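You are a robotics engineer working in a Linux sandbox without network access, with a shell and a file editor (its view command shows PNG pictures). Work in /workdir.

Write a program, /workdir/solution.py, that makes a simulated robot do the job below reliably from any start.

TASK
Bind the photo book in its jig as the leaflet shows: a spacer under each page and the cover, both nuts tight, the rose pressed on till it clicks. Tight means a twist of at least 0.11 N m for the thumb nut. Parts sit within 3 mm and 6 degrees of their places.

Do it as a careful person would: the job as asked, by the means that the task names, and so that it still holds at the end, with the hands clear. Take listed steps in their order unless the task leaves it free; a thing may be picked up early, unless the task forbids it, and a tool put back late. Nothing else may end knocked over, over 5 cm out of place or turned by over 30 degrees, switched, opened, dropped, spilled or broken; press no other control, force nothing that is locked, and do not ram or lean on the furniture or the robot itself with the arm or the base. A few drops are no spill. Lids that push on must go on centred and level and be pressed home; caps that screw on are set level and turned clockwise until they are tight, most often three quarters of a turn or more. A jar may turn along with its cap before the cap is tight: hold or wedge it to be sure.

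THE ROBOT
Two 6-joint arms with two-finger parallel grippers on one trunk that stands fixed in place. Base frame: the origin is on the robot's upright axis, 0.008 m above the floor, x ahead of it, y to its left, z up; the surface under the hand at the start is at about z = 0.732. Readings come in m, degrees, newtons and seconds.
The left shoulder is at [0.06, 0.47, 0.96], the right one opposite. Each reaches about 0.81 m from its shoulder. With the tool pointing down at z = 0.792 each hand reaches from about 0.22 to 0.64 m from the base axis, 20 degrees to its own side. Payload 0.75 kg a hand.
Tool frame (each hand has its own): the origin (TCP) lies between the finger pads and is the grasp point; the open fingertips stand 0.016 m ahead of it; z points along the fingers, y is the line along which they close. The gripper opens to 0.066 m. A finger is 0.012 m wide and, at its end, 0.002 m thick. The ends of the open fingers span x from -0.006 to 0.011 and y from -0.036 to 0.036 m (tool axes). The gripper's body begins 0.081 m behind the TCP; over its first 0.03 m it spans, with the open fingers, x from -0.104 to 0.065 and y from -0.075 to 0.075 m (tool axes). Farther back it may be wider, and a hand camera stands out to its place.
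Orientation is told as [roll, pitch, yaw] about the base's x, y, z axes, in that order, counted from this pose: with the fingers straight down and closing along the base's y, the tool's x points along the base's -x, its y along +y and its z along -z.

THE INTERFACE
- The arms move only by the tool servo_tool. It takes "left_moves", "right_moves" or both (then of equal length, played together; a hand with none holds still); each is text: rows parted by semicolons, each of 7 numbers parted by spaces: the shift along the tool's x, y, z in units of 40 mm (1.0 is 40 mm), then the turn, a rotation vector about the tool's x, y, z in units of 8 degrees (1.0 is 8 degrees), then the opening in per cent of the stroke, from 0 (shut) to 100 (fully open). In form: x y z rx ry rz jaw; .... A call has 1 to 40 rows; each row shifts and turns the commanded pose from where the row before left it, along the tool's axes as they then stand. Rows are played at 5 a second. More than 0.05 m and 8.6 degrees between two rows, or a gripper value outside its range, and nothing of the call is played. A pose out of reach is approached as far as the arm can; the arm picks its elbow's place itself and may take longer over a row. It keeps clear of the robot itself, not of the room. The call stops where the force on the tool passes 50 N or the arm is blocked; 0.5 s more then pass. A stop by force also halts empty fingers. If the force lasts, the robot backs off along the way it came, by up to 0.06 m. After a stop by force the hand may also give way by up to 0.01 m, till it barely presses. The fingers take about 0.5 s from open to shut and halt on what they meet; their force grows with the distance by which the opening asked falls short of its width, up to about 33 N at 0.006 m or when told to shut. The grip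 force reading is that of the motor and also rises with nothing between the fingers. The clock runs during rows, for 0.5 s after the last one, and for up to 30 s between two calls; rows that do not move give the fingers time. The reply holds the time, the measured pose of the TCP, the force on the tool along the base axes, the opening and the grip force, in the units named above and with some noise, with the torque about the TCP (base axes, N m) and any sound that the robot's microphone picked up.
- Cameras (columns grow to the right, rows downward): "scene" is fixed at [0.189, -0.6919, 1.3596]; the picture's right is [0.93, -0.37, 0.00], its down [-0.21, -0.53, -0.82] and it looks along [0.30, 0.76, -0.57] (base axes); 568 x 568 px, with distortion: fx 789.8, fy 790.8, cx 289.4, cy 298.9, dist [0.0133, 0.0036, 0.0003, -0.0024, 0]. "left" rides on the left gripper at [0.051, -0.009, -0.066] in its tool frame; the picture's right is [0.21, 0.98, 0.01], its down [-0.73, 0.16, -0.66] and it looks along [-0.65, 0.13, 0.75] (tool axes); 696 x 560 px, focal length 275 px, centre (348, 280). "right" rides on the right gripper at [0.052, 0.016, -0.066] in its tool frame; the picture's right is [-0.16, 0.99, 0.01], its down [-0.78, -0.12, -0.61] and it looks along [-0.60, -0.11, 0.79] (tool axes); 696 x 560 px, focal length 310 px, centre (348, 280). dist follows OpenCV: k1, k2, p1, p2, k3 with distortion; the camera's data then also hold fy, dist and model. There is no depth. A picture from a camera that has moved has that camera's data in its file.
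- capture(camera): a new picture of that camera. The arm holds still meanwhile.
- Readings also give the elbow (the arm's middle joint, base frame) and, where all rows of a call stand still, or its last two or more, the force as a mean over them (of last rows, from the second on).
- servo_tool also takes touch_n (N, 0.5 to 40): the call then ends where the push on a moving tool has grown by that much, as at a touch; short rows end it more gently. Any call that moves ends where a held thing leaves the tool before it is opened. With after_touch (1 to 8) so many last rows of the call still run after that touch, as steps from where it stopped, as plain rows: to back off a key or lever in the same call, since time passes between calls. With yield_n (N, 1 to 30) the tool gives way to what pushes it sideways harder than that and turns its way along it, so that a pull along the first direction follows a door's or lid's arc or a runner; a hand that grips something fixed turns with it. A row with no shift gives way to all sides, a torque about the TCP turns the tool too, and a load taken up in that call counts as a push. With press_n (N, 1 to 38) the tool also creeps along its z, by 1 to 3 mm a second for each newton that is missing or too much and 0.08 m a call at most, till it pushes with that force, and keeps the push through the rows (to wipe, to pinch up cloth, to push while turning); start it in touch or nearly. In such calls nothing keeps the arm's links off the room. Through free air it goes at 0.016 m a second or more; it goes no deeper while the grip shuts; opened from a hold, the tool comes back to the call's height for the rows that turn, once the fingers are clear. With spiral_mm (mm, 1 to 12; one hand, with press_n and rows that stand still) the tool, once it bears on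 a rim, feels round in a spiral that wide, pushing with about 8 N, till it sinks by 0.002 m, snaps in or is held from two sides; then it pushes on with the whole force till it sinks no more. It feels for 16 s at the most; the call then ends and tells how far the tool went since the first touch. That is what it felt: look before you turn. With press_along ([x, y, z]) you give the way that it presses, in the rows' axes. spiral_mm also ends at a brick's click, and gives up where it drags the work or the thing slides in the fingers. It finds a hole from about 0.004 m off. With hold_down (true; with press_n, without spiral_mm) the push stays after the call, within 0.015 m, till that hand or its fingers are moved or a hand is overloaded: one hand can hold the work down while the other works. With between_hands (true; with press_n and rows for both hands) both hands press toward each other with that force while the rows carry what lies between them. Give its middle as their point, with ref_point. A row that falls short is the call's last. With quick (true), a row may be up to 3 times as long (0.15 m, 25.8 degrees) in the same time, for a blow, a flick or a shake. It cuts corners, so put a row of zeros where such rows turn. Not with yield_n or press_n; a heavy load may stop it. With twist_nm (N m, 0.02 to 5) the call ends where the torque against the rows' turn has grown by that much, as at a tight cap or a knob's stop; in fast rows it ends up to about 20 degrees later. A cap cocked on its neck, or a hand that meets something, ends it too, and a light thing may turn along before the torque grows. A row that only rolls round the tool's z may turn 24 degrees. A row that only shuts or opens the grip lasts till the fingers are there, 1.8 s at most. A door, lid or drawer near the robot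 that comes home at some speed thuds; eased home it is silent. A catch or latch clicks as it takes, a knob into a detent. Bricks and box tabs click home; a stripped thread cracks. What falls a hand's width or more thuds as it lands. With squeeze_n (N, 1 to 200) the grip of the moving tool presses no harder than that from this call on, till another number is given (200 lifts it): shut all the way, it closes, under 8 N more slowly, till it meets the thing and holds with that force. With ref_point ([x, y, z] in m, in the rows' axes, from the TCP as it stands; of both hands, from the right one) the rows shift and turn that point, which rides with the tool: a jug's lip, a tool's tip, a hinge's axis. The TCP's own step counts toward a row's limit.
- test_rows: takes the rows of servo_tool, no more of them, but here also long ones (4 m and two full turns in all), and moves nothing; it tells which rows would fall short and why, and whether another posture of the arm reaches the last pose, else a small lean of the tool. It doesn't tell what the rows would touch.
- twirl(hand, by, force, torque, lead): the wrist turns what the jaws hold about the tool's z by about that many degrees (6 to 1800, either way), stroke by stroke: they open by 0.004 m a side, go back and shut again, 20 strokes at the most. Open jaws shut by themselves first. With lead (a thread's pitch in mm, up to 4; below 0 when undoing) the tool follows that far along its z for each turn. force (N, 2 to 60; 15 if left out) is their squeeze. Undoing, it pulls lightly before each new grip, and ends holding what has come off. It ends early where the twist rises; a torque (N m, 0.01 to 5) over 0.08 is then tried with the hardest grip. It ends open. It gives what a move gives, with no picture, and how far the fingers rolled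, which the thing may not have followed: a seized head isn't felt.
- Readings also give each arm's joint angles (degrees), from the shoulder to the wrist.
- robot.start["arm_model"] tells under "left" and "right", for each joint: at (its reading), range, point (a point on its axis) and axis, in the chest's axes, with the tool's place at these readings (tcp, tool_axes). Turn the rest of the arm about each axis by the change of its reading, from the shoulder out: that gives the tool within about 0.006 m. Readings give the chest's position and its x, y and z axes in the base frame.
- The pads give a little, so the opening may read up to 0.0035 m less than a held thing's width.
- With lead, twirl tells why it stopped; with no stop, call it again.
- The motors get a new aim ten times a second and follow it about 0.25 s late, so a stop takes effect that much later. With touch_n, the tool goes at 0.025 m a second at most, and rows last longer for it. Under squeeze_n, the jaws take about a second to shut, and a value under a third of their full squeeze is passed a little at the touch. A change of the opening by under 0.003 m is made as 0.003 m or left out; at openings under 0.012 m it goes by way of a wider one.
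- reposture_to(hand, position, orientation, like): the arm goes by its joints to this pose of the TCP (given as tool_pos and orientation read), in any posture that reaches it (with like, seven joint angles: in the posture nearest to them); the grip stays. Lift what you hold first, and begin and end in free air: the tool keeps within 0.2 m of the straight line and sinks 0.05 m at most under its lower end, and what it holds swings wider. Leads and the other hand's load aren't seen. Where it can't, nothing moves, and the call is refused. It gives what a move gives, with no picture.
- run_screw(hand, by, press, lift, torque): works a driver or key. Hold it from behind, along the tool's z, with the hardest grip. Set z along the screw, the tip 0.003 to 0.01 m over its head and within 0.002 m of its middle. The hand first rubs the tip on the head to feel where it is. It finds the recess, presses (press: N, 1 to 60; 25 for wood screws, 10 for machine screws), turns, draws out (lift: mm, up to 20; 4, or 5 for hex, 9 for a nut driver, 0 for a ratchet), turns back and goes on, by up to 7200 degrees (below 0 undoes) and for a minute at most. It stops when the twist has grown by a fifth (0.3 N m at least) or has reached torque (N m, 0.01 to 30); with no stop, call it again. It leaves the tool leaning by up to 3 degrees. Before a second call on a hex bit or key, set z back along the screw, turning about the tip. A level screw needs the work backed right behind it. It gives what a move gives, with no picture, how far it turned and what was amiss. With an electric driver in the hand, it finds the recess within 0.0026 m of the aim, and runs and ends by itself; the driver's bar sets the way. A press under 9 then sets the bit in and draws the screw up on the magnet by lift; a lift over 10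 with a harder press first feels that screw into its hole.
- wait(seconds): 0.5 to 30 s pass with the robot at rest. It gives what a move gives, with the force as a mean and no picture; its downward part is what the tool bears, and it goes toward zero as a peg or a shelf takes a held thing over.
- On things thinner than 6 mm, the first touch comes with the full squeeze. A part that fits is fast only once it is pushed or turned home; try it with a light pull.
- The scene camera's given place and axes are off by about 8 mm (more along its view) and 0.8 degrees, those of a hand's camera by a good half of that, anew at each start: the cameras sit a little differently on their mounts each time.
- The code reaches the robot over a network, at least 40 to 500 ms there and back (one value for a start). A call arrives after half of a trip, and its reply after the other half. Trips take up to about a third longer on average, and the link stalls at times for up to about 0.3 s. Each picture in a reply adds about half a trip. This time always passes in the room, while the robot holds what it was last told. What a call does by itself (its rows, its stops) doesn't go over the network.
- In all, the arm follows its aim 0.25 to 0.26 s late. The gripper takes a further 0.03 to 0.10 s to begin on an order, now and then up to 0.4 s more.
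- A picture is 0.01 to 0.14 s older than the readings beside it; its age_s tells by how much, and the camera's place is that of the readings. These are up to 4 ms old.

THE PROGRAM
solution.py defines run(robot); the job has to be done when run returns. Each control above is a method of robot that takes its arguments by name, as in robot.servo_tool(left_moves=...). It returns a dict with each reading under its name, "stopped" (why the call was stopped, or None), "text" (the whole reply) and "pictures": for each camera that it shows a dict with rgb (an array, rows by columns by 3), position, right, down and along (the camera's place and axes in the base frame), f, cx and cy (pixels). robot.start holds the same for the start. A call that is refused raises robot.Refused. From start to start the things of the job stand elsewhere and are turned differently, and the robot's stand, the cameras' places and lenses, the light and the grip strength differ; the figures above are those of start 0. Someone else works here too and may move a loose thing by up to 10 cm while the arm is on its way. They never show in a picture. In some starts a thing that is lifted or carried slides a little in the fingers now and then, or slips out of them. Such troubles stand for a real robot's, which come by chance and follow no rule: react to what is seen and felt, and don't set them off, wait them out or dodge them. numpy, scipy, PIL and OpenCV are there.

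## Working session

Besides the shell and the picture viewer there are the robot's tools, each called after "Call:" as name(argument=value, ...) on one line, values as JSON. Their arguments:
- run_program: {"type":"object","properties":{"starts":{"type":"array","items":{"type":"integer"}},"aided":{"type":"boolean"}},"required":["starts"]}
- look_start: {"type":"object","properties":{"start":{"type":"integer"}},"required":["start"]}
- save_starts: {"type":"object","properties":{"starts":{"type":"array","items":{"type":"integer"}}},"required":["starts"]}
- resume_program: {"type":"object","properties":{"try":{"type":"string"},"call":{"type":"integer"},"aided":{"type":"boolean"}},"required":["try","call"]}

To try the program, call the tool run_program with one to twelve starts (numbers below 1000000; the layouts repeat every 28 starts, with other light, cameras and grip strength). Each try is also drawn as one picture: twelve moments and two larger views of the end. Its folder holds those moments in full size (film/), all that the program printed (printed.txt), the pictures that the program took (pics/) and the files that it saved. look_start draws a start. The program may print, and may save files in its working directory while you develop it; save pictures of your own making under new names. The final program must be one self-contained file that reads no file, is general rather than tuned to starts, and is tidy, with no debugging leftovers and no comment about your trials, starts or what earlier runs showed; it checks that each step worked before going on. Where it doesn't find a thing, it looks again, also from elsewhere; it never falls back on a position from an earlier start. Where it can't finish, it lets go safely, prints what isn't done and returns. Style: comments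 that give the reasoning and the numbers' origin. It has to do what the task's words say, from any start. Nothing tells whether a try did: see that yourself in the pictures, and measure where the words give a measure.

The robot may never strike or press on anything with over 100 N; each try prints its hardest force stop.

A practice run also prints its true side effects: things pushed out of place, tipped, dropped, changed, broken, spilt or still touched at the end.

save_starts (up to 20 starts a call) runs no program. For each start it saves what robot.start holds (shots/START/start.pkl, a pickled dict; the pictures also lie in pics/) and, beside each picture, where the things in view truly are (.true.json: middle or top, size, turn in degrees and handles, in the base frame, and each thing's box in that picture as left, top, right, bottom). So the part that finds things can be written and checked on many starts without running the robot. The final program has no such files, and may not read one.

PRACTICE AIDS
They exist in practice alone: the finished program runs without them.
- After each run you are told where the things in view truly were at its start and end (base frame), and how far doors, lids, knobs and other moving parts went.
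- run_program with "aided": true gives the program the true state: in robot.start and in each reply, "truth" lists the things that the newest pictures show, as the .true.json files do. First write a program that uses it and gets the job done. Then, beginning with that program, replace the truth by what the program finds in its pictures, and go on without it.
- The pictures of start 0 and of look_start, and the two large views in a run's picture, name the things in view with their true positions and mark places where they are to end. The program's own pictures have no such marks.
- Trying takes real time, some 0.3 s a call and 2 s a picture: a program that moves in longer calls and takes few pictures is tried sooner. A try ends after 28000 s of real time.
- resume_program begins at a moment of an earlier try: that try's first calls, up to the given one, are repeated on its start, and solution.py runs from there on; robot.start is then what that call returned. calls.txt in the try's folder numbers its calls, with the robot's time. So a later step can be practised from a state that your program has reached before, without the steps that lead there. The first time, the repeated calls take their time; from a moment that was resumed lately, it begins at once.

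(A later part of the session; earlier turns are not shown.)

```bash
cd /workdir && cat src/h_plan.py
```

```text
# ---------------------------------------------------------------------------- planning

TILTS = np.arange(-10, 41, 5)           # beyond these the camera sees too little, or the housing is too low
ROUND_TILTS = (*TILTS[2:], 44, 48)      # nuts and the rose stand higher
NEVER = 1000                            # the cost of what cannot be done
AWKWARD = 40                            # the cost of a move that is likely to fail
TIGHTEST = 2.8                          # mm beside a finger: twice what the hand can be set to, and a little


def grip_pose(along, turn, tilt, depth):
    """The tool in a part's frame, with its fingertips' lower corner at that depth below the top."""
    R = tool_axes(turn, tilt)
    corners = TIPS @ R.T
    share = 0.5 - 0.42 * np.clip(tilt / (20 * DEG), -1, 1)      # a leaning pad touches near one corner
    touch = corners[0] + share * (corners[1] - corners[0])
    return pose([along - touch[0], -touch[1], -depth - corners[:, 2].min()], R)


def grips(kind, scale):
    """The ways to hold a part, as tool poses in its frame, and what each costs.

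    The first index runs over the turns under which the part looks the same. Best is a deep
    grip, near the middle, square to the part, and on a flat part tilted so that the camera is
    straight above it. Shallow, skewed and rolled grips each gain about two centimetres of reach.
    """
    mm = MM * scale
    if kind in ROUND:
        ways = [(grip_pose(0, 0, tilt * DEG, (THICKNESS[kind] - short) * mm), (tilt / 15) ** 2 + short - 2)
                for short in (2, 7) for tilt in ROUND_TILTS]
    else:
        styles = list(product(range(-50, 51, 10), TILTS, [0], [0]))
        if kind in BOARDS:
            styles += [style for style in product((10, 40), (25, 35), (-12, 0, 12), (-7, 0, 7)) if any(style[2:])]
        turns, depth = ([0], 3.2 * MM) if kind == "spacer" else ([0, np.pi], 2.8 * MM)
        ways = [(pose(R=rx(roll * DEG)) @ grip_pose(back * np.cos(turn) * mm, turn + skew * DEG, tilt * DEG,
                                                    depth + abs(roll * DEG) * WIDTH[kind] * mm / 2),
                 ((tilt - 20) / 13) ** 2 + ((back - 6) / 32) ** 4 + abs(skew) + abs(roll) * 1.5)
                for turn in turns for back, tilt, skew, roll in styles]
    twins = np.linspace(0, 2 * np.pi, 48 if kind in ROUND else 2 if kind == "spacer" else 1, endpoint=False)
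    return np.array([pose(R=rz(a)) @ [G for G, _ in ways] for a in twins]), np.array([cost for _, cost in ways])


def finger_points(opening):
    """Points on both fingers, which widen from the tip up (slopes traced from pictures)."""
    return np.array([[x, side * (opening / MM / 2 + out * (2.6 + 0.44 * h)), 16.2 - h]
                     for h in (0, 2, 4, 7, 11, 16, 23, 31, 40, 50, 60) for x in np.linspace(-1.7 - 0.38 * h, 8.1 + 0.2 * h, 4)
                     for out in (0, 1) for side in SIDES]) * MM


def reach_cost(arm, tools, fine=False):
    """For an array of tool poses: each, and the pose at carrying height above it, has to be in reach.

    A stretched arm is less exact, which counts all the more in fine work.
    """
    like = arm.chain.backward(pose([0.45, 0.1 * arm.sign, TABLE_GUESS], DOWN))
    q, above = (arm.chain.reading(raised(tools, h), like) for h in (0, 0.06))
    spare = np.minimum(room(q), room(above)) / DEG
    cramped = np.maximum(25 - arm.from_walls(tools) / MM, 0)
    stretched = np.maximum(STEADY_ELBOW - q[..., 2], 0) / ((3.5 if fine else 7) * DEG)
    return np.where((spare < 0) | (cramped > 30), NEVER, np.maximum(7 - spare, 0) ** 2 / 8 + cramped ** 2 / 16 + stretched ** 2)


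def room_cost(spare):
    return np.where(spare < TIGHTEST, NEVER, np.maximum(7 - spare, 0) ** 3 / 4)


class Bench:
    """What lies where, as far as it is known."""

    COUNTS = {"page": 4, "cover": 1, "spacer": 5, "nut": 2, "rose": 1}

    def __init__(self, views, marks):
        middle = marks[(abs(marks[:, 2] - TABLE_GUESS - 0.013) < 0.03) & (abs(marks[:, 1]) < 0.3)]
        boards = find(views, "page", 0.97, np.median(middle[:, 2]), 5, lambda T: 0, scale_doubt=0.03)
        # The back board looks like a page, but for the posts that stand on it.
        posts = [Fit(nearest(views, b.T), Shape([], POSTS), b.T, b.scale, [1e-4] * 7, (1,)).quality for b in boards]
        if max(posts, default=0) < 0.65:
            raise Trouble("the back board with its posts was not found")
        self.book = self.seat = levelled(boards[np.argmax(posts)].T)
        self.scale = np.median([b.scale for b in boards])
        self.mm = MM * self.scale
        self.table = self.book[2, 3] - 3 * self.mm
        self.bound, self.loose = [Part("back", self.book)], []
        self.grid = level_grid(*BENCH, 2 * MM, self.table)
        self.spare = self.map_mat(views)
        for kind in self.COUNTS:
            self.update(views, kind)
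        self.from_rails = self.map_rails(views)
        self.rests = [Part(p.name, levelled(p.T)) for p in self.loose if p.kind not in ROUND and self.on_rails(p)]

    def at(self, x, y, z):
        """A pose in the book, from nominal mm."""
        return self.book @ pose(np.array([x, y, z]) * self.mm)

    def outline(self, part):
        return put(part.T, SHAPES[part.kind].rows[:, :3] * self.mm)

    @property
    def board(self):
        """The book's topmost board."""
        return [p for p in self.bound if p.kind in BOARDS][-1]

    @property
    def bare_posts(self):
        return SIDES[sum(p.kind == "nut" for p in self.bound):]

    def hide_all_above(self, part, view):
        for other in self.bound[self.bound.index(part) + 1:]:
            view.hide(self.outline(other))

    def place(self, kind):
        """Where the next part of a kind comes to rest when it is set on."""
        top = THICKNESS[kind] + ROUND.get(kind, 0)
        if kind == "rose":
            return levelled(self.board.T) @ pose(np.array([0, PEG_Y, top]) * self.mm)
        if kind == "nut":
            return self.at(HOLE_X * self.bare_posts[0], HOLE_Y, self.height + top)
        return self.at(0, HOLE_Y * (kind == "spacer"), self.height + top)

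    def in_place(self, part):
        """The task allows 3 mm and 6 degrees."""
        off = gap(self.place(part.kind), part.T)
        if part.kind in ROUND:          # on the tip will do, since it is pressed down afterwards
            return not part.lost and norm(off[:2]) < 3 * MM and abs(off[2]) < 4.5 * MM
        turned, tipped = wrap(heading(part.T) - heading(self.book)), lean(part.T)
        if part.kind == "spacer":       # it fits either way round, and is too narrow to show a roll
            turned, tipped = np.sin(turned), part.T[2, 0]
        return not part.lost and norm(off[:3]) < 3 * MM and np.hypot(turned, tipped) < 6 * DEG

    def on_rails(self, part):
        return part.T[2, 3] > self.table + RAIL_TOP * MM and lean(part.T) < 3 * DEG

    def on_book(self, part):
        return np.all(abs((inv(self.book) @ part.T)[:2, 3]) < [0.06, 0.035])

    def bind(self, part):
        """Counts a part as one of the book's. A flat one's height follows from the stack, better than from a picture."""
        part.seat = raised(inv(self.book) @ self.place(part.kind), -ROUND.get(part.kind, 0) * self.mm)
        if part.kind not in ROUND:
            part.T = pose([*part.T[:2, 3], self.place(part.kind)[2, 3]], rz(heading(part.T)))
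        self.loose.remove(part)
        self.bound.append(part)

    def proud(self, part):
        """How far a nut or the rose stands above its seat on the cover."""
        return (part.T - self.book @ part.seat)[2, 3]

    def shift_book(self, T):
        for part in self.bound:
            part.T = T @ inv(self.book) @ part.T
        self.book = T

    def book_seated(self):
        """The book has about 1.5 mm of play in the jig; on one of the jig's corners it leans by 3 degrees or more."""
        off = gap(self.seat, self.book)
        return norm(off[:2]) < 7 * MM and off[2] < 3.5 * MM and lean(self.book) < 2 * DEG and abs(off[5]) < 5 * DEG

    def with_stack(self, names):
        """A copy of the bench as it will be once these parts are on the book."""
        future = deepcopy(self)
        future.loose = [p for p in self.loose if p.kind in ROUND]
        for name in names:
            future.bound.append(Part(name, future.place(kind_of(name))))
        return future

    def update(self, views, kind, height=12 * MM, guesses=()):
        """Notes the loose parts of a kind that the pictures show at about that height above the mat."""
        def doubt(T):
            """Other jobs' things lie off the mat; and but on the book, a part rests on the mat or a rail."""
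            foot = (put(T, SHAPES[kind].rows[:, :3] * [1, 1, 0] * self.mm - UP * THICKNESS[kind] * self.mm)[:, 2].min() - self.table) / MM
            highest = 50 if norm(gap(self.book, T)[:2]) < 0.07 else 4 if lean(T) > 17 * DEG else 15
            ring = T[:3, 3] + [far * rz(a)[0] for a in range(12) for far in (0.03, 0.06)]
            return 0.3 * (not -6 < foot < highest) + 0.15 * (np.mean(self.read(self.spare, ring) > 0) < 0.1 and kind in ROUND)

        alike = [p for p in self.bound if p.kind == kind or (p.kind, kind) == ("back", "page")]
        left = self.COUNTS[kind] - sum(p.kind == kind for p in alike)
        fits = find(views, kind, self.scale, self.table + height, left,
                    lambda T: 1 if any(overlap(kind, p.T, T) for p in alike) else doubt(T), guesses)
        for fit in fits[::-1]:
            unique = self.COUNTS.get(fit.name, 1) == 1
            known = [p for p in self.loose if p.name == fit.name and (unique or overlap(kind, p.T, fit.T))]
            part = known[0] if known else Part(fit.name, fit.T)
            part.T, part.lost = self.stood(kind, fit.T), False
            self.loose = [p for p in self.loose if p not in known] + [part]

    def stood(self, kind, T):
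        """A strip shows its roll poorly, and a round part its lean and height: what is nearly level is so."""
        top = self.table + THICKNESS[kind] * self.mm
        if kind == "spacer" and abs(T[2, 1]) < 7 * DEG:
            return T @ pose(R=rx(-T[2, 1]))
        if kind not in ROUND:
            return T
        return pose([T[0, 3], T[1, 3], top if abs(T[2, 3] - top) < 4 * MM else T[2, 3]])

    def map_mat(self, views):
        """How far each spot of the mat is from anything. The mat is the plain area round the jig."""
        edges, seen = zip(*(level_edges(view, self.grid) for view in views))
        seen = np.sum(seen, 0)
        plain = (np.sum(np.abs(edges) > 0.45, 0) < 0.45 * seen) & (seen > 2)
        areas, _ = ndimage.label(ndimage.binary_opening(plain, iterations=3))
        round_jig = areas[(norm(self.grid - self.book[:3, 3]) < 0.14) & (areas > 0)]
        return ndimage.distance_transform_edt(np.isin(areas, round_jig)) * 2 * MM

    def map_rails(self, views):
        """How far each spot is from the rests, whose wood is much redder than the mat."""
        wood = count = 0
        for view in views:
            pixels = view.pixels(self.grid + UP * RAIL_TOP * MM)
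            seen = view.sees(pixels) & (norm(view.T[:3, 3] - self.grid) < 2 * (view.T[2, 3] - self.table))
            warmth, mat = np.log(sample(view.rgb, pixels) + 8.0) @ [1, 0, -1], seen & (self.spare > 8 * MM)
            if mat.any():
                wood, count = wood + (seen & (warmth > np.median(warmth[mat]) + 0.25)), count + seen
        wood = (wood > 0.6 * count) & (self.distances(JIG, self.book) > 6)
        for part in self.loose + self.bound:
            wood &= self.distances(SHAPES[part.kind], part.T) > (8 if part.kind in ROUND else 3)
        # The gaps where spacers hide the rails are closed.
        wood = ndimage.distance_transform_edt(ndimage.distance_transform_edt(~wood) < 12) >= 12
        return ndimage.distance_transform_edt(~wood) * 2 * MM - MM

    def distances(self, shape, T):
        """How far (mm) each spot of the mat is from a shape."""
        return shape.distance(put(inv(levelled(T)), self.grid) / self.mm)

    def read(self, chart, points):
        """A map's values under these points."""
        return ndimage.map_coordinates(chart, np.moveaxis((points - self.grid[0, 0]) / (2 * MM), -1, 0)[:2], order=0)

    def spots(self, part):
        """Poses in which a part can be put down, and what each costs.

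        That is on bare mat, or for a board on the rails where another part lay. It is surest
        there if it lies just as a board did.
        """
        half = np.array([LENGTH[part.kind], WIDTH[part.kind]]) * self.mm / 2
        outline = np.array([[x * half[0], y * half[1], 0] for x in np.linspace(-1, 1, 13) for y in np.linspace(-1, 1, 7)])
        places = self.grid[::5, ::5][self.spare[::5, ::5] > max(half[1], 22 * MM)] + UP * THICKNESS[part.kind] * self.mm
        free = self.spare > 4 * MM
        others = [p for p in self.loose if p is not part]
        for other in others:
            free &= self.distances(SHAPES[other.kind], other.T) > (22 if part.kind in ROUND else 10)
        found = []
        for turn in [0] if part.kind in ROUND else np.arange(0, 180 if part.kind == "spacer" else 360, 15) * DEG:
            found += [pose(p, rz(turn)) for p in places[self.read(free, places[:, None] + outline @ rz(turn).T).all(1)]]
        found = [found[i] for i in np.random.default_rng(0).permutation(len(found))[:500]]
        costs = [0] * len(found)
        for rest, turn in product(self.rests if part.kind in BOARDS else [], (0, 180, -22, 22, 158, 202)):
            T = rest.T @ pose(UP * (THICKNESS[part.kind] - THICKNESS[rest.kind]) * self.mm, rz(turn * DEG))
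            if all(SHAPES[p.kind].distance(put(inv(p.T) @ T, outline) / self.mm * [1, 1, 0]).min() > 7 for p in others + self.bound):
                found.append(T)
                costs.append(6 * (turn % 180 > 0) + 6 * (rest.kind == "spacer"))
        return np.reshape(found, (-1, 4, 4)), np.array(costs)

    def clearance(self, part, tools, at_book=False, opening=None):
        """For an array of tool poses: the room (mm) between other things and a hand that is shut on the part."""
        things = [(SHAPES[p.kind], p.T) for p in self.loose + ([] if at_book else self.bound) if p is not part]
        things.append((JIG, self.seat))
        fingers = finger_points(WIDTH[part.kind] * self.mm if opening is None else opening)
        fingers = fingers @ tools[..., :3, :3].swapaxes(-1, -2) + tools[..., None, :3, 3]
        least = np.full(fingers.shape[:-1], 20.0)
        for shape, T in things:
            outline = put(T, shape.rows[:, :3] * self.mm)
            near = np.all((fingers > outline.min(0) - [0.02, 0.02, 1]) & (fingers < outline.max(0) + 0.02), -1)
            least[near] = np.minimum(least[near], shape.distance(put(inv(T), fingers[near]) / self.mm) * self.scale)
        # Rails, and whatever held the fingers up before, are not known well enough to forbid a grip.
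        height = (fingers[..., 2] - self.table) / MM
        beside_rails = (height < RAIL_TOP + 2) & (height.min(-1, keepdims=True) < RAIL_TOP - 2)
        vague = [np.where(beside_rails, self.read(self.from_rails, fingers), 1)] + [norm(fingers - s) / 2 for s in part.snags]
        least = np.minimum(least, np.maximum(np.min(vague, 0) / MM, TIGHTEST)) * (height > -4.5)
        # Where the mat is not bare, the body has to pass over the book, the rests (17 mm high
        # with their boards) and, farther out, the things of other jobs (up to 35 mm).
        standing = self.bound[:1] + self.bound[-3:] + [p for p in self.loose if p.kind in ROUND]
        tops = np.vstack([self.outline(p)[::3] for p in standing])
        tops = (tops - tools[..., None, :3, 3]) @ tools[..., :3, :3]
        faces = np.unique(ConvexHull(BODY).equations.round(5), axis=0)
        over_book = (tops @ faces[:, :3].T + faces[:, 3]).max(-1).min(-1) / MM - 2
        body = BODY @ tools[..., :3, :3].swapaxes(-1, -2) + tools[..., None, :3, 3]
        ground = np.select([self.read(self.spare, body) > 20 * MM, norm(body[..., :2] - self.book[:2, 3]) < 0.28], [1, 17], 35)
        over_rest = (body[..., 2] - self.table) / MM - ground
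        return np.min([least.min(-1), over_book, over_rest.min(-1)], 0)

    @property
    def height(self):
        """Of the stack on the back board, in nominal mm."""
        return sum(THICKNESS[p.kind] for p in self.bound[1:] if p.kind not in ROUND)


class Move:
    """The cheapest next move toward a goal: an arm, a grip, and where the part is to go.

    Often no single grip is in reach both at the part and at the book, as for a page that lies
    the wrong way round at the far side. Then the part is put down on the way, once or twice,
    and stop is True. Costs are tables over arms and grips.
    """

    STOP = 12           # what putting a part down is worth, against awkward grips

    def __init__(self, bench, arms, part, goal, dice, must_stop=False):
        G, own = grips(part.kind, bench.scale)
        whole_book = part in bench.bound
        if whole_book:                  # it is taken squarely, and down to its back board
            G, own = raised(G[:, own < 10], 0.4 * MM - bench.height * bench.mm), own[own < 10]

        def costs(T, at_goal=False):
            table = np.array([reach_cost(arm, T @ G, at_goal) for arm in arms])
            usable = table.min(0) < NEVER
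            table[:, usable] += room_cost(bench.clearance(part, T @ G[usable], at_goal or whole_book))
            return table

        # A spacer's holes let it slant by 12 degrees on the posts. 7 toward the robot gain 2 cm of reach.
        rolls, mouths = (0, 4, 7) if part.kind == "spacer" else (0,), pose(-UP * THICKNESS[part.kind] * bench.mm)
        slants = [mouths @ pose(R=rx(np.sign(goal[0, 1]) * roll * DEG)) @ inv(mouths) for roll in rolls]
        by_slant = np.array([costs(goal @ slant, True) + roll for slant, roll in zip(slants, rolls)])
        taking, leaving = costs(part.T) + NEVER * part.leans, by_slant.min(0)
        first = taking.min(1) + own + dice.random((len(arms), len(own))) * 2 * part.mishaps     # vary what failed
        last = leaving.min(1) + own
        self.least = last.min()         # the cost that remains however well the part lies
        total, self.to, self.stop = first + last + NEVER * must_stop, goal, False
        may_pay = first.min() + self.STOP + 2 * last.min() < min(total.min(), NEVER)
        spots, tolls = bench.spots(part) if may_pay and not whole_book else ([], [])
        if len(spots):
            there = np.stack([reach_cost(arm, spots[:, None, None] @ G[::1 + len(G) // 12]).min(1) for arm in arms], 1)
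            there += own + tolls[:, None, None] / 2
            onward = self.STOP + (there + last).min((1, 2))
            last = np.minimum(last, (there + onward[:, None, None]).min(0))
            for k in np.argsort((first + there).min((1, 2)) + (there + last).min((1, 2)))[np.arange(12) ** 2 % len(spots)]:
                exact = costs(spots[k])
                via = first + exact.min(1) + own + self.STOP + tolls[k] + (exact.min(1) + own + last).min()
                if via.min() < total.min():
                    total, self.to, self.stop, leaving = via, spots[k], True, exact
        a, g = np.unravel_index(total.argmin(), total.shape)
        self.part, self.arm, self.cost = part, arms[a], total[a, g]
        self.grip = G[taking[a, :, g].argmin(), g]
        # Of the turns under which the part looks the same, the one that suits the arm there.
        turn = leaving[a, :, g].argmin()
        self.twin, self.slant = G[turn, g] @ inv(self.grip), slants[by_slant[:, a, turn, g].argmin()]
        self.tool = goal @ self.slant @ G[turn, g]


class Shove:
    """How a spacer that no grip fits is freed: an arm, the hand's first pose, and its shift.

    One that leans on a rail is pinched by an end and drawn off it. One that lies against a
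    neighbour is pushed lengthwise with the fingertips, until its end stands out by two fingers' width.
    """

    def __init__(self, bench, arms, part):
        self.part, self.opening = part, (24 if part.leans else 3) * MM
        level = levelled(part.T @ pose(-UP * THICKNESS["spacer"] / 2 * bench.mm))
        level[2, 3] = bench.table
        ways = []
        for end, turn, tilt in product(SIDES, (0, np.pi), TILTS[:7] * DEG):
            if part.leans:
                tool = level @ grip_pose(end * 44 * bench.mm, turn, tilt, -2 * MM)
                shift, later = level[:3, 1] * -np.sign(part.T[2, 1]) * 14 * MM, 0
            else:
                top = put(part.T, [end * 55 * bench.mm, 0, 0])[2] - bench.table
                tool = level @ grip_pose(end * (55 * bench.mm + 13 * MM), turn, tilt, -max(top - 8 * MM, MM))
                shift = level[:3, 0] * -end * 32 * MM
                ends = np.array([grip_pose(x * bench.mm, 0, 0, 3 * MM) for x in (-46, 46)])
                later = room_cost(bench.clearance(part, pose(shift * 0.75) @ part.T @ ends)).min()
            tools = np.array([pose(share * shift) @ tool for share in (0, 0.5, 1)])
            cost = later + room_cost(bench.clearance(part, tools, opening=self.opening).min() + 2) + (tilt / (10 * DEG)) ** 2
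            ways += [(cost + reach_cost(arm, tools).max(), arm, tool, shift) for arm in arms]
        self.cost, self.arm, self.tool, self.shift = min(ways, key=lambda w: w[0])
        self.cost += 2 * Move.STOP * (1 + part.shoves)


class Drag:
    """How a board that no grip fits is slid sideways under the fingertips: as for a Shove.

    It is taken a little too far and then back, which leaves a finger's room to any neighbour
    that it meets. On a rest it goes toward the neighbours, or it would run off the rails.
    """

    TOO_FAR = 10 * MM

    def __init__(self, bench, arms, part):
        self.part, level, ways = part, levelled(part.T), []
        G, own = grips(part.kind, bench.scale)

        def ahead(parts, side):
            """How far on that side (m) those of the parts lie that are in the board's way."""
            places = put(inv(level), np.reshape([p.T[:3, 3] for p in parts], (-1, 3))) * side
            return places[(abs(places[:, 0]) < 0.06) & (abs(places[:, 1] - 0.12) < 0.09), 1]

        for side, far in product(SIDES, np.array([2, 12, 25]) * MM):
            way, point = level[:3, 1] * side, np.array([0, 17 * side, 10])
            # If one drag is not enough, each further one counts as a stop does.
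            later = min(k * Move.STOP + (reach_cost(arm, pose((k + 1) * far * way) @ part.T @ G) + own).min()
                        for k in range(4) for arm in arms)
            between = ahead(bench.loose + bench.bound, side).min(initial=1) - WIDTH[part.kind] * bench.mm
            pushing = max(far + self.TOO_FAR - between, 0) / MM
            falls = part.T[2, 3] > bench.table + RAIL_TOP * MM and not len(ahead([p for p in bench.rests if p.kind in BOARDS], side))
            top = (point - UP * SHAPES[part.kind].distance(point)) * bench.mm
            tools = pose(put(part.T, top)) @ [[grip_pose(0, turn * DEG, tilt * DEG, 0) for tilt in TILTS] for turn in range(0, 360, 30)]
            ends = np.array([tools, pose((far + self.TOO_FAR) * way) @ tools])
            for arm in arms:
                cost = (reach_cost(arm, ends) + room_cost(bench.clearance(part, tools, opening=0))).max(0) + (TILTS / 15) ** 2
                ways.append((cost.min() + later + pushing + NEVER * falls, arm, tools.reshape(-1, 4, 4)[cost.argmin()], far * way))
        self.cost, self.arm, self.tool, self.shift = min(ways, key=lambda w: w[0])
        self.cost += 2 * Move.STOP * (1 + part.shoves)


class Stroke:
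    """How a nut on its post is turned: an arm, a grip, and the headings that a stroke runs between.

    An upright hand only rolls. For a far post it has to lean, and swings round the post as far
    as the arm reaches. It leans camera down, so that the wrist is in the middle of its range.
    The pads drive the nut best on its eight flats, so a stroke should be longer than 45 degrees.
    """

    def __init__(self, bench, arms, nut):
        headings, ways = np.arange(0, 720, 2.5) * DEG, []
        for tilt in ROUND_TILTS:
            grip = grip_pose(-TIPS[:, 0].mean() * (tilt == 0), 0, -tilt * DEG, 9 * bench.mm)
            tools = np.array([pose(nut.T[:3, 3], rz(h)) for h in headings]) @ grip
            clear = bench.clearance(nut, tools) > 1.5
            for arm in arms:
                q = np.array([arm.chain.reading(T) for T in tools])
                steady = (room(q) > 2 * DEG) & (q[:, 2] > STEADY_ELBOW - 9 * DEG)
                for run in ndimage.find_objects(ndimage.label(clear & steady & (arm.from_walls(tools) > 15 * MM))[0]):
                    last, first = headings[run][[0, -1]]
                    span = (first - last) / DEG
                    ways.append((300 / (span + 1) + 5 * (span < 51) + (tilt / 15) ** 2, arm, grip, first, last))
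        cost, self.arm, self.grip, self.first, self.last = min(ways, key=lambda w: w[0], default=[NEVER] * 5)
        if cost > 30:
            raise Trouble("no arm reaches far enough to turn the nut")
```

```bash
cd /workdir && cat src/k_job.py; sed -n 1,42p runs/040_start125/log.txt | cut -c1-200; sed -n 48,50p runs/040_start125/log.txt | cut -c1-200; sed -n 88,125p runs/040_start125/log.txt | cut -c1-160
```

```text
# --------------------------------------------------------------------------------- job

# A fit to a picture that does not show what was expected may also end in a numerical error.
MISHAPS = (Trouble, ValueError, IndexError, ArithmeticError, cv2.error)


class Job:
    """Takes the steps in order, and after any trouble looks how things stand and tries again."""

    def __init__(self, robot):
        self.arms = [Arm(robot, side) for side in ("right", "left")]
        self.bench, self.hands, self.doubts = None, {}, []
        self.dice = np.random.default_rng(0)

    def persist(self, step, *about, tries=7):
        for _ in range(tries):
            try:
                return step(*about)
            except MISHAPS as trouble:
                print(f"Looking again, since {trouble}.")
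                log('  TROUBLE',step.__name__,trouble) #DBG
                self.recover()
        raise Trouble(f"{tries} tries at it failed")

    def recover(self):
        """Gets both hands empty and aloft; what one still holds goes back where it came from."""
        for hand in self.hands.values():
            for remedy in (hand.release, hand.rise, hand.put_back) * 2:
                try:
                    remedy()
                except MISHAPS as trouble:
                    print(f"Also, {trouble}.")
                    log('  ALSO',trouble) #DBG

    def use(self, arm):
        for other in self.arms:
            if other is not arm:
                park(other)
        return self.hands[arm]

    def get_bearings(self):
        """Calibrates the arms, finds the parts, and returns the pages' order."""
        views = survey(self.arms, self.dice)
        self.bench = Bench(views, calibrate([arm.chain for arm in self.arms], views))
        self.hands = {arm: Hand(arm, self.bench) for arm in self.arms}
        for arm in self.arms[::-1]:
            self.use(arm)
            views.append(look_at_leaflet(arm, self.bench))
        keep(self,views) #DBG
        order, plane = read_leaflet(views, self.bench)
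        for arm in self.arms:
            arm.leaflet = plane
        return order

    def look_round(self, spot):
        """Close pictures of a spot from several sides, by the nearer arm."""
        arm = min(self.arms, key=lambda a: norm(a.chain.shoulder - spot))
        self.use(arm).rise()
        arm.jaw = STROKE
        views = []
        for dx, dy, yaw in ((-0.05, 0, -20), (0, 0.05, -90), (0.03, -0.02, -130), (-0.02, -0.05, -70)):
            x, y = spot[:2] + [dx, dy * arm.sign] + self.dice.normal(size=2) * 0.01
            views.append(look_at(arm, x, y, yaw, 25, 0.17 + self.bench.table - TABLE_GUESS, self.bench.book[0, 3] + 0.07))
        for v in views: snap(v,'round') #DBG
        return views

    def search(self, name):
        """The loose parts of that name. A lost one is sought where it was, then over the whole bench."""
        bench = self.bench

        def parts():
            return [p for p in bench.loose if p.name == name]

        def seek(views):
            for height in {12, bench.height + 12}:      # on a rest or the mat, or fallen on the book
                bench.update(views, kind_of(name), height * MM, [p.T for p in parts()])

        for part in parts():
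            if part.lost:
                seek(self.inspect() if bench.on_book(part) else self.look_round(part.T[:3, 3]))
        bench.loose = [p for p in bench.loose if not (p.lost and p.name == name)]
        if not parts():
            seek(survey(self.arms, self.dice))
        return parts()

    def inspect(self):
        """Pictures of the book from several sides. If they show it out of its jig, it is first put back."""
        bench, board = self.bench, self.bench.board
        for _ in range(4):
            views = self.look_round(board.T[:3, 3])
            of_board = deepcopy(views)
            for view in of_board:
                bench.hide_all_above(board, view)
            fit = refit(of_board, board.kind, board.T, bench.scale, [3, 3, 2, 2, 2, 6])
            log('  inspect',gap(board.T,fit.T)/U,'q%.2f'%fit.quality,'seat',gap(bench.seat,fit.T@inv(board.seat))/U) #DBG
            if fit.quality < LEAST_QUALITY[board.kind]:
                return views            # a loose part covers it
            # What was last seen of its parts may be from before or after the book moved.
            for part in bench.bound[bench.bound.index(board):]:
                part.T = raised(bench.book @ part.seat, np.clip(bench.proud(part), 0, 5 * MM) * (part.kind in ROUND))
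            board.snags = board.snags[-2:]
            bench.shift_book(fit.T @ inv(board.seat))
            if bench.book_seated():
                bench.shift_book(levelled(bench.book))
                return views
            move = Move(bench, self.arms, board, bench.seat @ board.seat, self.dice)
            log('  RESEAT cost %.1f'%move.cost) #DBG
            if move.cost >= NEVER:
                return views            # a loose part is in the way
            hand = self.use(move.arm)
            hand.pick(board, move.grip)
            hand.put_down(move.to, measure=False)
        raise Trouble("the book does not go back into its jig")

    def clear_ground(self, stack):
        """Fetches a nut or the rose from behind the jig, where the stack would later bar the way."""
        future = self.bench.with_stack(stack)
        for name in ROUND:
            for part in self.search(name):
                if Move(future, self.arms, part, future.place(name), self.dice).cost > AWKWARD:
                    move = Move(self.bench, self.arms, part, future.place(name), self.dice, must_stop=True)
                    if move.cost < NEVER:
                        self.carry_out(move)

    def loosen(self, name, cost):
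        """Shoves a flat part of that name, if that promises more than taking it as it lies, at this cost."""
        def best(parts):
            plans = [(Shove if name == "spacer" else Drag)(self.bench, self.arms, p) for p in parts]
            return min((plan for plan in plans if plan.cost < min(cost, NEVER)), key=lambda plan: plan.cost, default=None)

        if name in ROUND or cost < AWKWARD or not best(self.search(name)):
            return False
        for part in self.search(name):
            part.lost = True            # they may have shifted as their neighbours were taken
        if plan := best(self.search(name)):
            log('shove',name,plan.arm.side,'cost %.1f'%plan.cost,plan.part.leans,plan.part.T[:3,3]/MM,plan.shift/MM) #DBG
            plan.part.shoves += 1
            hand = self.use(plan.arm)
            (hand.shove if name == "spacer" else hand.drag)(plan)
        return True

    def mount(self, name):
        """Brings a part to its place on the book, putting it down on the way if need be."""
        bench = self.bench
        for _ in range(6):
            parts = self.search(name)
            for part in filter(bench.in_place, parts):
                bench.bind(part)
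                return part
            if not parts:
                raise Trouble(f"no {name} part is to be seen")
            # A book that has left its jig can only be put back once nothing lies on it.
            move = min((Move(bench, self.arms, p, bench.place(p.kind), self.dice, bench.on_book(p) and not bench.book_seated())
                        for p in list(filter(bench.on_book, parts)) or parts), key=lambda m: m.cost)
            if self.loosen(name, move.cost - move.least):
                continue
            if move.cost >= NEVER:
                move.part.lost = True
                raise Trouble(f"no hand can take the {name} part as it seems to lie")
            self.carry_out(move)
        raise Trouble(f"the {name} part does not sit in its place")

    def carry_out(self, move):
        log(move.part.name,move.arm.side,'cost %.1f'%move.cost,'STOP'*move.stop,move.part.T[:3,3]/MM,'tilt %.0f'%(180-lean(move.grip)/DEG),'u %.0f'%(move.grip[0,3]/MM),'t',move.arm.reply['t']) #DBG
        hand = self.use(move.arm)
        if not move.stop and not (self.bench.book_seated() and hand.see_book(hand.look_over_posts(move.tool))):
            self.inspect()
            self.use(move.arm)
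        move.part.mishaps += 1
        hand.pick(move.part, move.grip)
        hand.hold = hand.hold @ inv(move.twin)
        if move.stop:
            hand.put_down(move.to)
            move.part.mishaps = 0
        else:
            hand.thread(move.slant)

    def tighten(self, nut):
        self.inspect()
        stroke = Stroke(self.bench, self.arms, nut)
        log('tighten',stroke.arm.side,'tilt %.0f'%(180-lean(stroke.grip)/DEG),'span %.0f'%((stroke.first-stroke.last)/DEG),'t',stroke.arm.reply['t']) #DBG
        twist = self.use(stroke.arm).turn_nut(nut, stroke)
        log('  twist %.3f proud %.2f'%(twist,self.bench.proud(nut)/MM)) #DBG
        if twist < TIGHT / 2 or self.bench.proud(nut) > 2 * MM:
            raise Trouble("the nut is not tight on the cover")
        if twist < TIGHT:               # it is as tight as this grip can make it
            self.doubts.append(f"the pads slip on a nut at about {twist:.2f} N m")

    def press(self, rose):
        arm = min(self.arms, key=lambda a: norm(a.T[:3, 3] - rose.T[:3, 3]))
        self.use(arm).press_rose(rose)
        log('  rose proud %.2f'%(self.bench.proud(rose)/MM)) #DBG
        if "snap" not in arm.heard:
            raise Trouble("the rose has not clicked")


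def run(robot):
    job, todo = Job(robot), ["the whole book"]
    try:
        order = job.persist(job.get_bearings, tries=3)
        todo = [name for board in order + ["cover"] for name in ("spacer", board)] + ["nut", "nut", "rose"]
        job.persist(job.clear_ground, todo[:-2])
        while todo:
            save(job,todo) #DBG
            part = job.persist(job.mount, todo[0])
            if part.kind in ROUND:
                job.persist(job.tighten if part.kind == "nut" else job.press, part, tries=4)
            todo.pop(0)
        job.persist(job.inspect)
        nuts = f"but {' and '.join(job.doubts)}" if job.doubts else "and both nuts are tight"
        print(f"The book is bound, the rose has clicked, {nuts}.")
    except Trouble as trouble:
        print(f"Not done: {', '.join(todo)} ({trouble}).")
    for arm in job.arms:
        try:
            park(arm)
        except MISHAPS as trouble:
            print(f"Not parked: {trouble}.")

  0 bench [413.88 -42.16 742.28] -86.2 scale 0.968 13
  0     yellow [ 300.3  -270.57  752.92] 116 1
  0     pink [220.34 188.17 751.85] -99 1
  0     green [ 387.1  -244.06  752.59] 95 0
  0     blue [298.86 177.55 752.12] 85 0
  0     cover [387.82 161.79 752.11] 68 0
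  0     spacer [ 254.57 -142.57  747.49] -0 65
  0     spacer [263.44 -54.44 753.44] 165 0
  0     spacer [253.66 -90.73 752.41] 0 11
  0     spacer [265.47  -8.53 753.43] 10 0
  0     spacer [264.45  43.97 753.59] 171 0
  0     nut [ 525.8  -124.86  751.  ] 0 0
  0     nut [513.18   9.3  751.  ] 0 0
  0     rose [ 349.97 -107.74  754.87] 0 0
  0 leaflet (0, 1, 2, 3) 0.146 0.054 0.2
  0 SAVED at00 call 47 t 150.1
  0 spacer right cost 0.0  [263.44 -54.44 753.44] tilt 20 u -14 t 150.1
  0     book [ 0.02 -0.06  0.17  0.01 -0.01  0.16] q0.88
  0     posts [ 0.03 -0.05 -0.01] q0.91 1.65
  1     see spacer [ 0.1   0.36 -0.35 -0.    0.14 -0.07] z11.00 q0.98
  2     see spacer [ 0.02  0.13  0.4  -0.06  0.22 -0.02] z11.41 q0.96
  3       home 2 [-0.06 -0.22  0.94 -0.35 -0.17  0.09]
  3       home 3 [ 0.6  -0.09  0.43  0.04 -0.5   0.02]
  3     shut op 14.3 gf 32.9 F [1.8, 0.1, 2.5] M [-0.28, 0.19, 0.18]
  3     hold [-0.27  0.01 -0.14 -0.18  0.11 -0.07] q0.93 op14.3
  4     hold [ 0.07 -0.05 -0.02  0.02 -0.31 -0.04] q0.93 op14.3
  5     book [-0.04  0.19  0.16  0.01  0.   -0.08] q0.55
  6       home 1 [-0.21  0.27  0.46 -0.08 -0.08  0.12]
  6       in [-0.58 -0.22 -1.97 -0.3   0.19  0.12]
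  6       in [-0.45 -0.52 -3.16 -0.08 -0.08 -0.08]
  6       in [-0.27  0.19 -5.47 -0.19  0.01 -0.05]
  6     hold [-0.04  0.08  0.04 -0.14 -0.09 -0.08] q0.95 op14.3
  7     book [ 0.04  0.24  0.01  0.01  0.   -0.09] q0.56
  8       lower [ 0.98  0.44  1.58  0.18 -0.64 -0.04]
  8       lower [-0.29 -0.56  0.46  0.07 -0.46 -0.08]
  8     see spacer [-0.67  1.05 -0.22  0.02  0.01 -0.05] z4.22 q0.84
  9     book [-0.47 -0.03  0.09  0.01  0.   -0.15] q0.82
  9     posts [0. 0. 0.] q0.00 0.01
 10 SAVED at01 call 79 t 206.6
 14 shove pink left cost 51.8 False [220.26 188.1  752.38] [24.7  -3.84  0.  ]
 14       home 1 [-0.45 -0.63 -0.04 -0.12 -0.28 -0.15]
 14       home 1 [ 0.26  0.37  0.42  0.17  0.02 -0.27]
 22 shove pink left cost 71.5 False [220.4  187.58 752.15] [24.71 -3.77  0.  ]
 22       home 1 [0.21 0.66 0.41 0.08 0.01 0.08]
 22       home 1 [-0.63 -0.37  0.23 -0.03 -0.07  0.  ]
 54   TROUBLE mount the pink part does not sit in its place
 62 shove pink left cost 187.3 False [206.88 167.51 742.47] [22.98 -9.85  0.  ]
 62       nohome [ 0.97 -1.99  6.2  -0.65  0.41 -0.24]
 62       nohome [ 4.91 -8.22 -0.9  -0.85 -0.5   0.86]
 62     drag [  8.41 -11.43  -3.76   0.91   2.07  -1.17] [ 32.17 -13.8    0.  ] op 0.0 gf 25.6 F [-18.5, 11.3, 27.2] M [-0.1, 0.05, 0.28]
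 62   TROUBLE mount the left arm stopped short: stopped in row 10 (left hand): the force on the tool passed its limit at 50 N (the readings are from after the s
 70 shove pink left cost 210.5 False [205.31 172.74 741.92] [23.13 -9.48  0.  ]
 70       home 3 [ 0.14  0.4  -0.59 -0.55 -0.75  0.02]
 70       home 2 [ 0.76 -1.46 -0.07 -0.06  0.    0.5 ]
 70   TROUBLE mount the left arm stopped short: stopped in row 3 (left hand): the force on the tool passed its limit at 50 N (the readings are from after the st
 70       bow [20.  0.  0.] 0.0
 78 shove pink left cost 233.8 False [206.43 175.22 741.8 ] [23.33 -8.98  0.  ]
 78       home 3 [-0.18  1.15 -0.05  0.14  0.21  0.21]
 78       home 5 [-2.12  1.02  0.57  0.01 -0.17  0.13]
 78   TROUBLE mount the left arm stopped short: stopped in row 8 (left hand): the force on the tool passed its limit at 50 N (the readings are from after the st
 78       bow [20.  0.  0.] 0.0
 86 shove pink left cost 257.5 False [207.15 175.37 742.41] [23.36 -8.91  0.  ]
 86       home 1 [ 1.18  0.29 -1.3   1.06  0.82  0.73]
 86       home 3 [-0.86  0.55 -0.4   0.06  0.43  0.06]
 86     drag [10.68 -7.65 -1.42  2.32  3.52 -1.62] [ 32.7  -12.47   0.  ] op 0.0 gf 26.0 F [-22.3, 20.3, 34.0] M [-0.01, 0.28, 0.14]
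 86     drag [ 30.15 -17.33  -1.68   1.59   3.44  -2.11] [ 32.7  -12.47   0.  ] op 0.0 gf 25.8 F [-22.5, 17.7, 32.6] M [-0.07, 0.31, 0.11]
 86     drag [48.5  -9.89 -2.   -0.46  0.03  0.11] [23.36 -8.91  0.  ] op 0.0 gf 26.1 F [9.1, -11.8, 0.2] M [0.23, 0.22, -0.24]
 86     drag [30.86 -3.88 -0.42  0.11 -0.52  0.83] [23.36 -8.91  0.  ] op 0.0 gf 25.8 F [10.3, -4.9, 3.0] M [0.19, 0.17, -0.18]
 86     drag [27.84 -5.47 -0.44  0.11 -0.44  1.22] [23.36 -8.91  0.  ] op 0.0 gf 25.7 F [12.9, -5.1, 4.1] M [0.29, 0.24, -0.28]
 90 pink left cost 90.9  [227.45 172.94 742.27] tilt 25 u -16 t 890.0
 90     book [-0.05 -0.25 -0.13 -0.   -0.   -0.03] q0.93
 90     posts [-0.11  0.12  0.05] q0.93 1.58
 91     see pink [ 0.12 -0.17 -0.12 -0.03 -0.31 -0.07] z-0.24 q0.90
 92     see pink [-0.65  0.23 -0.4   0.07 -0.22 -0.03] z-0.65 q0.89
 93       home 3 [ 0.3  -0.26  0.28  0.67  0.51 -0.03]
 93       nohome [ 0.27 -2.77  1.91 -1.06 -0.49 -1.5 ]
 93   TROUBLE mount the fingers did not get down beside the part
 93 pink left cost 97.2  [226.91 173.   741.75] tilt 25 u -16 t 925.2
 93     book [-0.09 -0.   -0.06 -0.    0.    0.02] q0.93
 93     posts [ 0.03  0.09 -0.04] q0.95 1.58
 94     see pink [ 2.96 -4.66  0.4  -0.74  1.06  0.24] z-0.17 q0.85
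 95     see pink [ 0.23 -0.29 -0.07  0.87 -0.33 -0.04] z-0.25 q0.86
 96       home 5 [ 0.02 -0.14  0.25  0.07  0.3   0.88]
```

```bash
cd /workdir && cat src/d_arm.py; grep -l -i ' drag' runs/*/log.txt; ls runs | grep -E 'start(13|41|69|97|125)$'
```

```text
# ------------------------------------------------------------------------------ motion

DOWN = np.diag([-1.0, 1.0, -1.0])       # the tool's axes at roll = pitch = yaw = 0
STROKE = 66 * MM
ROUNDING = np.array([0.03 * MM] * 3 + [0.03 * DEG] * 3)     # readings come in 0.1 mm and 0.1 degrees
# Joint ranges, a little inside arm_model's, and clear of the stretched elbow and wrist.
LOWEST = np.array([-150, -40, 24, -150, 12, -172]) * DEG
HIGHEST = np.array([150, 69, 150, 150, 122, 172]) * DEG
STEADY_ELBOW = 45 * DEG                 # any straighter, and the rows' scatter makes the hand bob by millimetres
ROLL_FRICTION = 0.035                   # N m that the wrist reads when it rolls freely

# The gripper's outermost points in the tool's frame: motor housing, rail and camera.
BODY = np.array([[x, y * s, z] for s in (1, -1) for x, y, z in (
    (-98, 21, -95), (-108, 21, -120), (-65, 21, -90), (-35, 75, -75), (20, 75, -75), (70, 28, -66))]) * MM
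TIPS = np.array([[-1.7, 0, 16.2], [8.1, 0, 16.2]]) * MM     # the corners of a fingertip
BEAM_FRONT, BEAM_TOP = 0.18, 0.89       # the beam under the shoulders, as test_rows shows it


def tool_axes(yaw, tilt):
    """Fingers down, then leant about the line they close along; tilt > 0 raises the camera."""
    return rz(yaw) @ DOWN @ ry(tilt)


def room(q):
    """How far a posture is from the nearest end of a joint's range; below 0 it is past it."""
    return np.minimum(q - LOWEST, HIGHEST - q).min(-1)


class Slack:
    """Kalman filter for the play between each joint's aim and its reading.

    Friction holds a soft joint still until its aim is some way off: (aim - reading) lies in
    a band, and at the band's edge while the joint turns. At the shoulder that band is worth
    2 cm of height. A motor's torque tells where in the band its joint stands. The state is
    the bands' middles, their half widths, the chance error of the pose last commanded, and
    the places in the bands where the torques read zero, six numbers each.
    """

    # Figures of this type of arm, from sweeping each joint to and fro.
    SCATTER = np.array([0.44 * MM] * 3 + [0.18 * DEG] * 3)          # its repeatability
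    HALF = np.array([0.16, 0.88, 0.38, 0.14, 0.2, 0.14]) * DEG
    SOFT = np.array([0, 0.27, 0.35, 1.2, 0.64, 0]) * DEG            # per N m
    TORQUE_DOUBT = np.array([9, 0.1, 0.06, 0.02, 0.045, 9]) * DEG   # waist and roll drown in noise

    def __init__(self):
        self.x = np.r_[np.zeros(6), self.HALF, np.zeros(12)]
        self.P = np.diag(np.r_[1.5 * self.HALF, 0.2 * self.HALF, self.SCATTER, 0.3 * self.HALF] ** 2)

    def age(self, travel, kept):
        """The bands drift as the posture changes (rad); a move keeps a share of the chance error."""
        keep = np.r_[np.ones(12), kept, np.ones(6)]
        drift = np.r_[self.HALF * [0.1, 0.3, 0.3, 0.3, 0.5, 0.3], self.HALF * 0.05, np.zeros(6), self.HALF * 0.05]
        fresh = travel * drift ** 2 + (1 - keep ** 2) * np.tile(self.SCATTER, 4) ** 2
        self.x *= keep
        self.P = self.P * np.outer(keep, keep) + np.diag(fresh)

    def learn(self, lag, ways, torques, to_joints):
        """ways is 1 or -1 for each joint that was last dragged forward or back, else 0."""
        one, none = np.eye(6), np.zeros((6, 6))
        rounding = (to_joints * ROUNDING) @ (to_joints * ROUNDING).T
        self.weigh(np.c_[one, none, to_joints, one], lag - self.SOFT * torques, rounding + np.diag(self.TORQUE_DOUBT ** 2))
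        place = (lag - self.x[:6] - to_joints @ self.x[12:18]) / self.x[6:12]
        ways = np.where(abs(place) > 1, np.sign(place), ways)
        used = (ways * place > 0.6) | ((ways != 0) & (self.SOFT == 0))
        doubt = rounding + np.diag((0.3 * np.minimum(self.HALF, 0.3 * DEG)) ** 2)
        self.weigh(np.c_[one, np.diag(ways), to_joints, none][used], lag[used], doubt[used][:, used])
        self.x[6:12] = np.maximum(self.x[6:12], 0.4 * self.HALF)

    def weigh(self, H, measured, doubt):
        S = H @ self.P @ H.T + doubt
        gain = np.linalg.solve(S, H @ self.P).T
        self.x += gain @ (measured - H @ self.x)
        self.P -= gain @ S @ gain.T


class Arm:
    """Moves one arm so that its readings, not its commands, arrive where they should."""

    def __init__(self, robot, side):
        self.robot, self.side = robot, side
        self.sign = 1 if side == "left" else -1
        self.chain = Chain(robot.start, side)
        self.slack, self.dice, self.heard = Slack(), np.random.default_rng(0), ""
        self.read(robot.start)
        self.command, self.jaw = self.chain.forward(self.q), self.opening
        self.leaflet = np.array([-1, 0, 0, 1.0])        # its plane, once that has been seen

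    def read(self, reply):
        axes = Rotation.from_euler("xyz", reply[self.side + "_orientation"], degrees=True).as_matrix()
        self.q = self.chain.backward(pose(reply[self.side + "_tool_pos"], axes @ DOWN))
        self.opening = reply[self.side + "_opening"]
        self.heard += str(reply.get("heard", ""))
        self.reply = reply
        if "heard" in reply: log('  HEARD',reply['heard'],reply['t']) #DBG

    @property
    def T(self):
        return self.chain.tool(self.q)

    @property
    def aim(self):
        return self.chain.backward(self.command)

    def torques(self):
        """The motors' torques. The torque reading sums up the wrist's; the force then gives the rest."""
        J = self.chain.jacobian(self.q)
        force = -np.array(self.reply[self.side + "_contact_force"])
        wrist = -np.linalg.solve(J[3:, 3:], self.reply[self.side + "_torque"])
        return J.T @ np.r_[force, np.linalg.solve(J[3:, 3:].T, wrist - J[:3, 3:].T @ force)]

    def twist(self):
        """The torque against a clockwise turn about the vertical, from the roll joint, whose friction is least."""
        return (self.torques()[5] - ROLL_FRICTION) / np.linalg.solve(self.chain.jacobian(self.q)[3:, 3:], -UP)[2]

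    def play(self, poses):
        """Sends commanded poses as rows, which the robot takes to 0.1 mm and 0.01 degrees."""
        rows, before = [], []
        for T in poses:
            step = gap(self.command, T)
            for left in range(1 + int(max(norm(step[:3]) / (44 * MM), norm(step[3:]) / (8 * DEG))), 0, -1):
                before.append(self.command)
                move = inv(self.command) @ T
                shift = np.round(move[:3, 3] / left / MM, 1)
                turn = np.round(turn_of(move[:3, :3]) / left / DEG, 2)
                self.command = self.command @ pose(shift * MM, rot(turn * DEG))
                numbers = [*shift / 40, *turn / 8, np.clip(100 * self.jaw / STROKE, 0, 100)]
                rows.append(" ".join(f"{n:.5f}" for n in numbers))
        for first in range(0, len(rows), 40):
            moves = {self.side + "_moves": ";".join(rows[first:first + 40])}
            try:
                self.read(self.robot.servo_tool(**moves))
            except self.robot.Refused as refusal:
                self.command = before[first]
                raise Trouble(f"a move was refused: {refusal}") from refusal
            CALLS[0]+=1 #DBG
            if self.reply["stopped"] or "out of reach" in self.reply["text"]:
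                self.command = self.chain.forward(self.q)       # the robot starts anew from here
                raise Trouble(f"the {self.side} arm stopped short: {self.reply['stopped'] or 'out of reach'}")

    def follow(self, path, learn=True, force=0):
        """Leads the readings along a path of postures, each aim ahead by its joint's play.

        With a force it bears down meanwhile. Each joint gets just its share of that, or the
        hand would slide outward.
        """
        # Every row scatters anew, which shakes a slow joint ahead by about that scatter.
        to_joints = np.linalg.inv(self.chain.jacobian(path[-1]))
        shaken = np.minimum(norm(to_joints * Slack.SCATTER), 0.6 * self.slack.x[6:12])
        middle, half = self.slack.x[:6], self.slack.x[6:12] - shaken
        first, last, lag, ways, poses = self.q, self.q, middle, np.zeros(6), []
        for q in path:
            turning = abs(q - last) > 0.05 * DEG
            ways = np.where(turning, np.sign(q - last), ways)
            lag = np.where(turning, middle + ways * half, lag)
            last = np.where(turning, q, last)
            poses.append(self.chain.forward(q + lag - force * Slack.SOFT * self.chain.jacobian(q)[2]))
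        self.slack.age(norm((last - first)[:3]) + norm((last - first)[3:]) / 4, np.zeros(6))
        self.play(poses + poses[-1:])
        if learn:
            self.slack.learn(self.aim - self.q, ways * (Slack.SOFT > 0), self.torques(), to_joints)

    def posture(self, T):
        q = self.chain.reading(T)
        if room(q) < min(room(self.q), 0) - 3 * DEG:
            raise Trouble(f"a pose is out of the {self.side} arm's reach")
        return q

    def travel(self, T):
        """Goes a long way to a true pose, turning about the vertical so that a held part stays level."""
        here, q = self.T, self.posture(T)
        R = T[:3, :3] @ here[:3, :3].T
        unwound = (q - self.q) @ [1, 0, 0, -0.5, 0, -1]     # the way round that the wrist's range allows
        yaw = unwound + wrap(np.arctan2(R[1, 0] - R[0, 1], R[0, 0] + R[1, 1]) - unwound)
        step = np.r_[T[:3, 3] - here[:3, 3], turn_of(rz(-yaw) @ R)]

        def ways(bows, shares):
            poses = np.array([[nudged(nudged(here, s * step), np.r_[0, 0, 0, UP * s * yaw]) for s in shares]] * len(bows))
            poses[..., :3, 3] += bows[:, None] * np.sin(np.pi * shares)[:, None]
            return poses

        # The way bows aside, no farther than it takes to stay in reach and clear of the walls.
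        bows = np.array([far * rz(k * 30 * DEG)[0] for far in np.arange(0, 0.27, 0.02) for k in range(12)])
        poses = ways(bows, np.linspace(0, 1, 30))
        margins = [(room(self.chain.reading(poses, q)) / DEG, 2), (self.from_walls(poses) / (4 * MM), 6)]
        short = sum(np.maximum(min(m[0, 0], m[0, -1], enough) - m.min(1), 0) for m, enough in margins)
        bow = bows[np.argmin(short + 5 * norm(bows))]
        rows = max((norm(step[:3]) + 2 * norm(bow)) / (25 * MM), np.max(abs(q - self.q)) / (5 * DEG))
        if norm(bow): log('      bow',bow/MM,'%.1f'%short.min()) #DBG
        self.follow([self.chain.reading(P) for P in ways(bow[None], eased(rows))[0]])

    def from_walls(self, T):
        """How far the gripper is from the leaflet and from the robot's own beam, for one pose or many."""
        points = np.r_[BODY, TIPS] @ T[..., :3, :3].swapaxes(-1, -2) + T[..., None, :3, 3]
        beam = np.maximum(points[..., 0] - BEAM_FRONT, points[..., 2] - BEAM_TOP)
        return np.minimum(beam, points @ self.leaflet[:3] + self.leaflet[3]).min(-1)

    def glide(self, T, learn=True):
        """Goes straight to a true pose, to a millimetre or two."""
        here, step = self.T, gap(self.T, T)
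        shares = eased(max(norm(step[:3]) / (8 * MM), norm(step[3:]) / (4 * DEG)))
        self.follow([self.posture(nudged(here, s * step)) for s in shares], learn)

    def nudge(self, T, learn=True):
        """One small correction toward a true pose.

        It only shifts the command, since a turn would add its own scatter. Shifts are tried
        on many likely versions of the joints' play, and the one that does best is sent.
        """
        J = self.chain.jacobian(self.q)
        to_joints, wanted = np.linalg.inv(J), gap(self.T, T)
        self.slack.age(0.01, np.repeat([0.45, 0.995], 3))
        x = self.dice.multivariate_normal(np.zeros(24), self.slack.P, 40, check_valid="ignore")
        x = self.slack.x + np.r_[x, -x]
        pull = self.aim - self.q - x[:, :6] - x[:, 12:18] @ to_joints.T
        weights = np.array([1, 1, 0.4, 15 * MM, 15 * MM, 35 * MM])     # a turn counts by its lever
        best = self.dice.normal(size=(20, 3)) * [4 * MM, 4 * MM, 10 * MM] + wanted[:3]
        for _ in range(6):
            shifts = self.dice.multivariate_normal(best.mean(0), 2 * np.cov(best.T), 250, check_valid="ignore")
            drive = pull + (shifts @ to_joints[:, :3].T)[:, None]
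            moved = drive - np.clip(drive, -x[:, 6:12], x[:, 6:12])
            best = shifts[np.argsort(np.sum(((moved @ J.T - wanted) * weights) ** 2, (1, 2)))[:20]]
        before = self.q
        self.play([nudged(self.command, np.r_[best[0], 0, 0, 0])] * 2)
        if learn:
            dragged = abs(self.q - before) > 0.02 * DEG + 4.5 * norm(to_joints * ROUNDING)
            self.slack.learn(self.aim - self.q, np.sign(self.q - before) * dragged, self.torques(), to_joints)

    def home_in(self, T, within, points=((0, 0, 0),), tries=12, height=1.5 * MM):
        """Nudges until these points of the tool's frame are that near their places, seen from above."""
        for count in range(tries + 1):
            miss = put(self.T, points) - put(T, points)
            if norm(miss[:, :2]).max() < within and abs(miss[:, 2].mean()) < height:
                log('      home',count,gap(T,self.T)/U) #DBG
                return True
            if count % 4 == 1 and norm(gap(self.T, T)[3:]) > 0.9 * DEG:
                self.glide(T)
            elif count < tries:
                self.nudge(T)
        log('      nohome',gap(T,self.T)/U) #DBG
        return False

    def bear_down(self, q, force):
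        """Pushes straight down at posture q, with at least that force."""
        torques = -force * self.chain.jacobian(q)[2]
        lag = self.slack.x[:6] + np.clip(torques / 0.2, -1, 1) * self.slack.x[6:12] + Slack.SOFT * torques
        self.play([self.chain.forward(q + lag)] * 2)

    def set_jaw(self, width):
        self.jaw = min(width, STROKE)
        self.play([self.command])

    def look(self):
        reply = self.robot.capture(camera=self.side)
        self.heard += str(reply.get("heard", ""))
        CALLS[0]+=1 #DBG
        return View(self.chain, reply["pictures"][self.side], self.opening)


def eased(rows):
    """Shares of a move, from above 0 to 1, that begin and end slowly so that nothing swings over."""
    return (1 - np.cos(np.linspace(0, np.pi, 6 + int(rows))[1:])) / 2


runs/033_start10/log.txt
runs/033_start13/log.txt
runs/033_start38/log.txt
runs/033_start41/log.txt
runs/034_start20/log.txt
runs/034_start21/log.txt
runs/040_start125/log.txt
runs/040_start132/log.txt
012_start13
032_start13
033_start13
033_start41
040_start125
```

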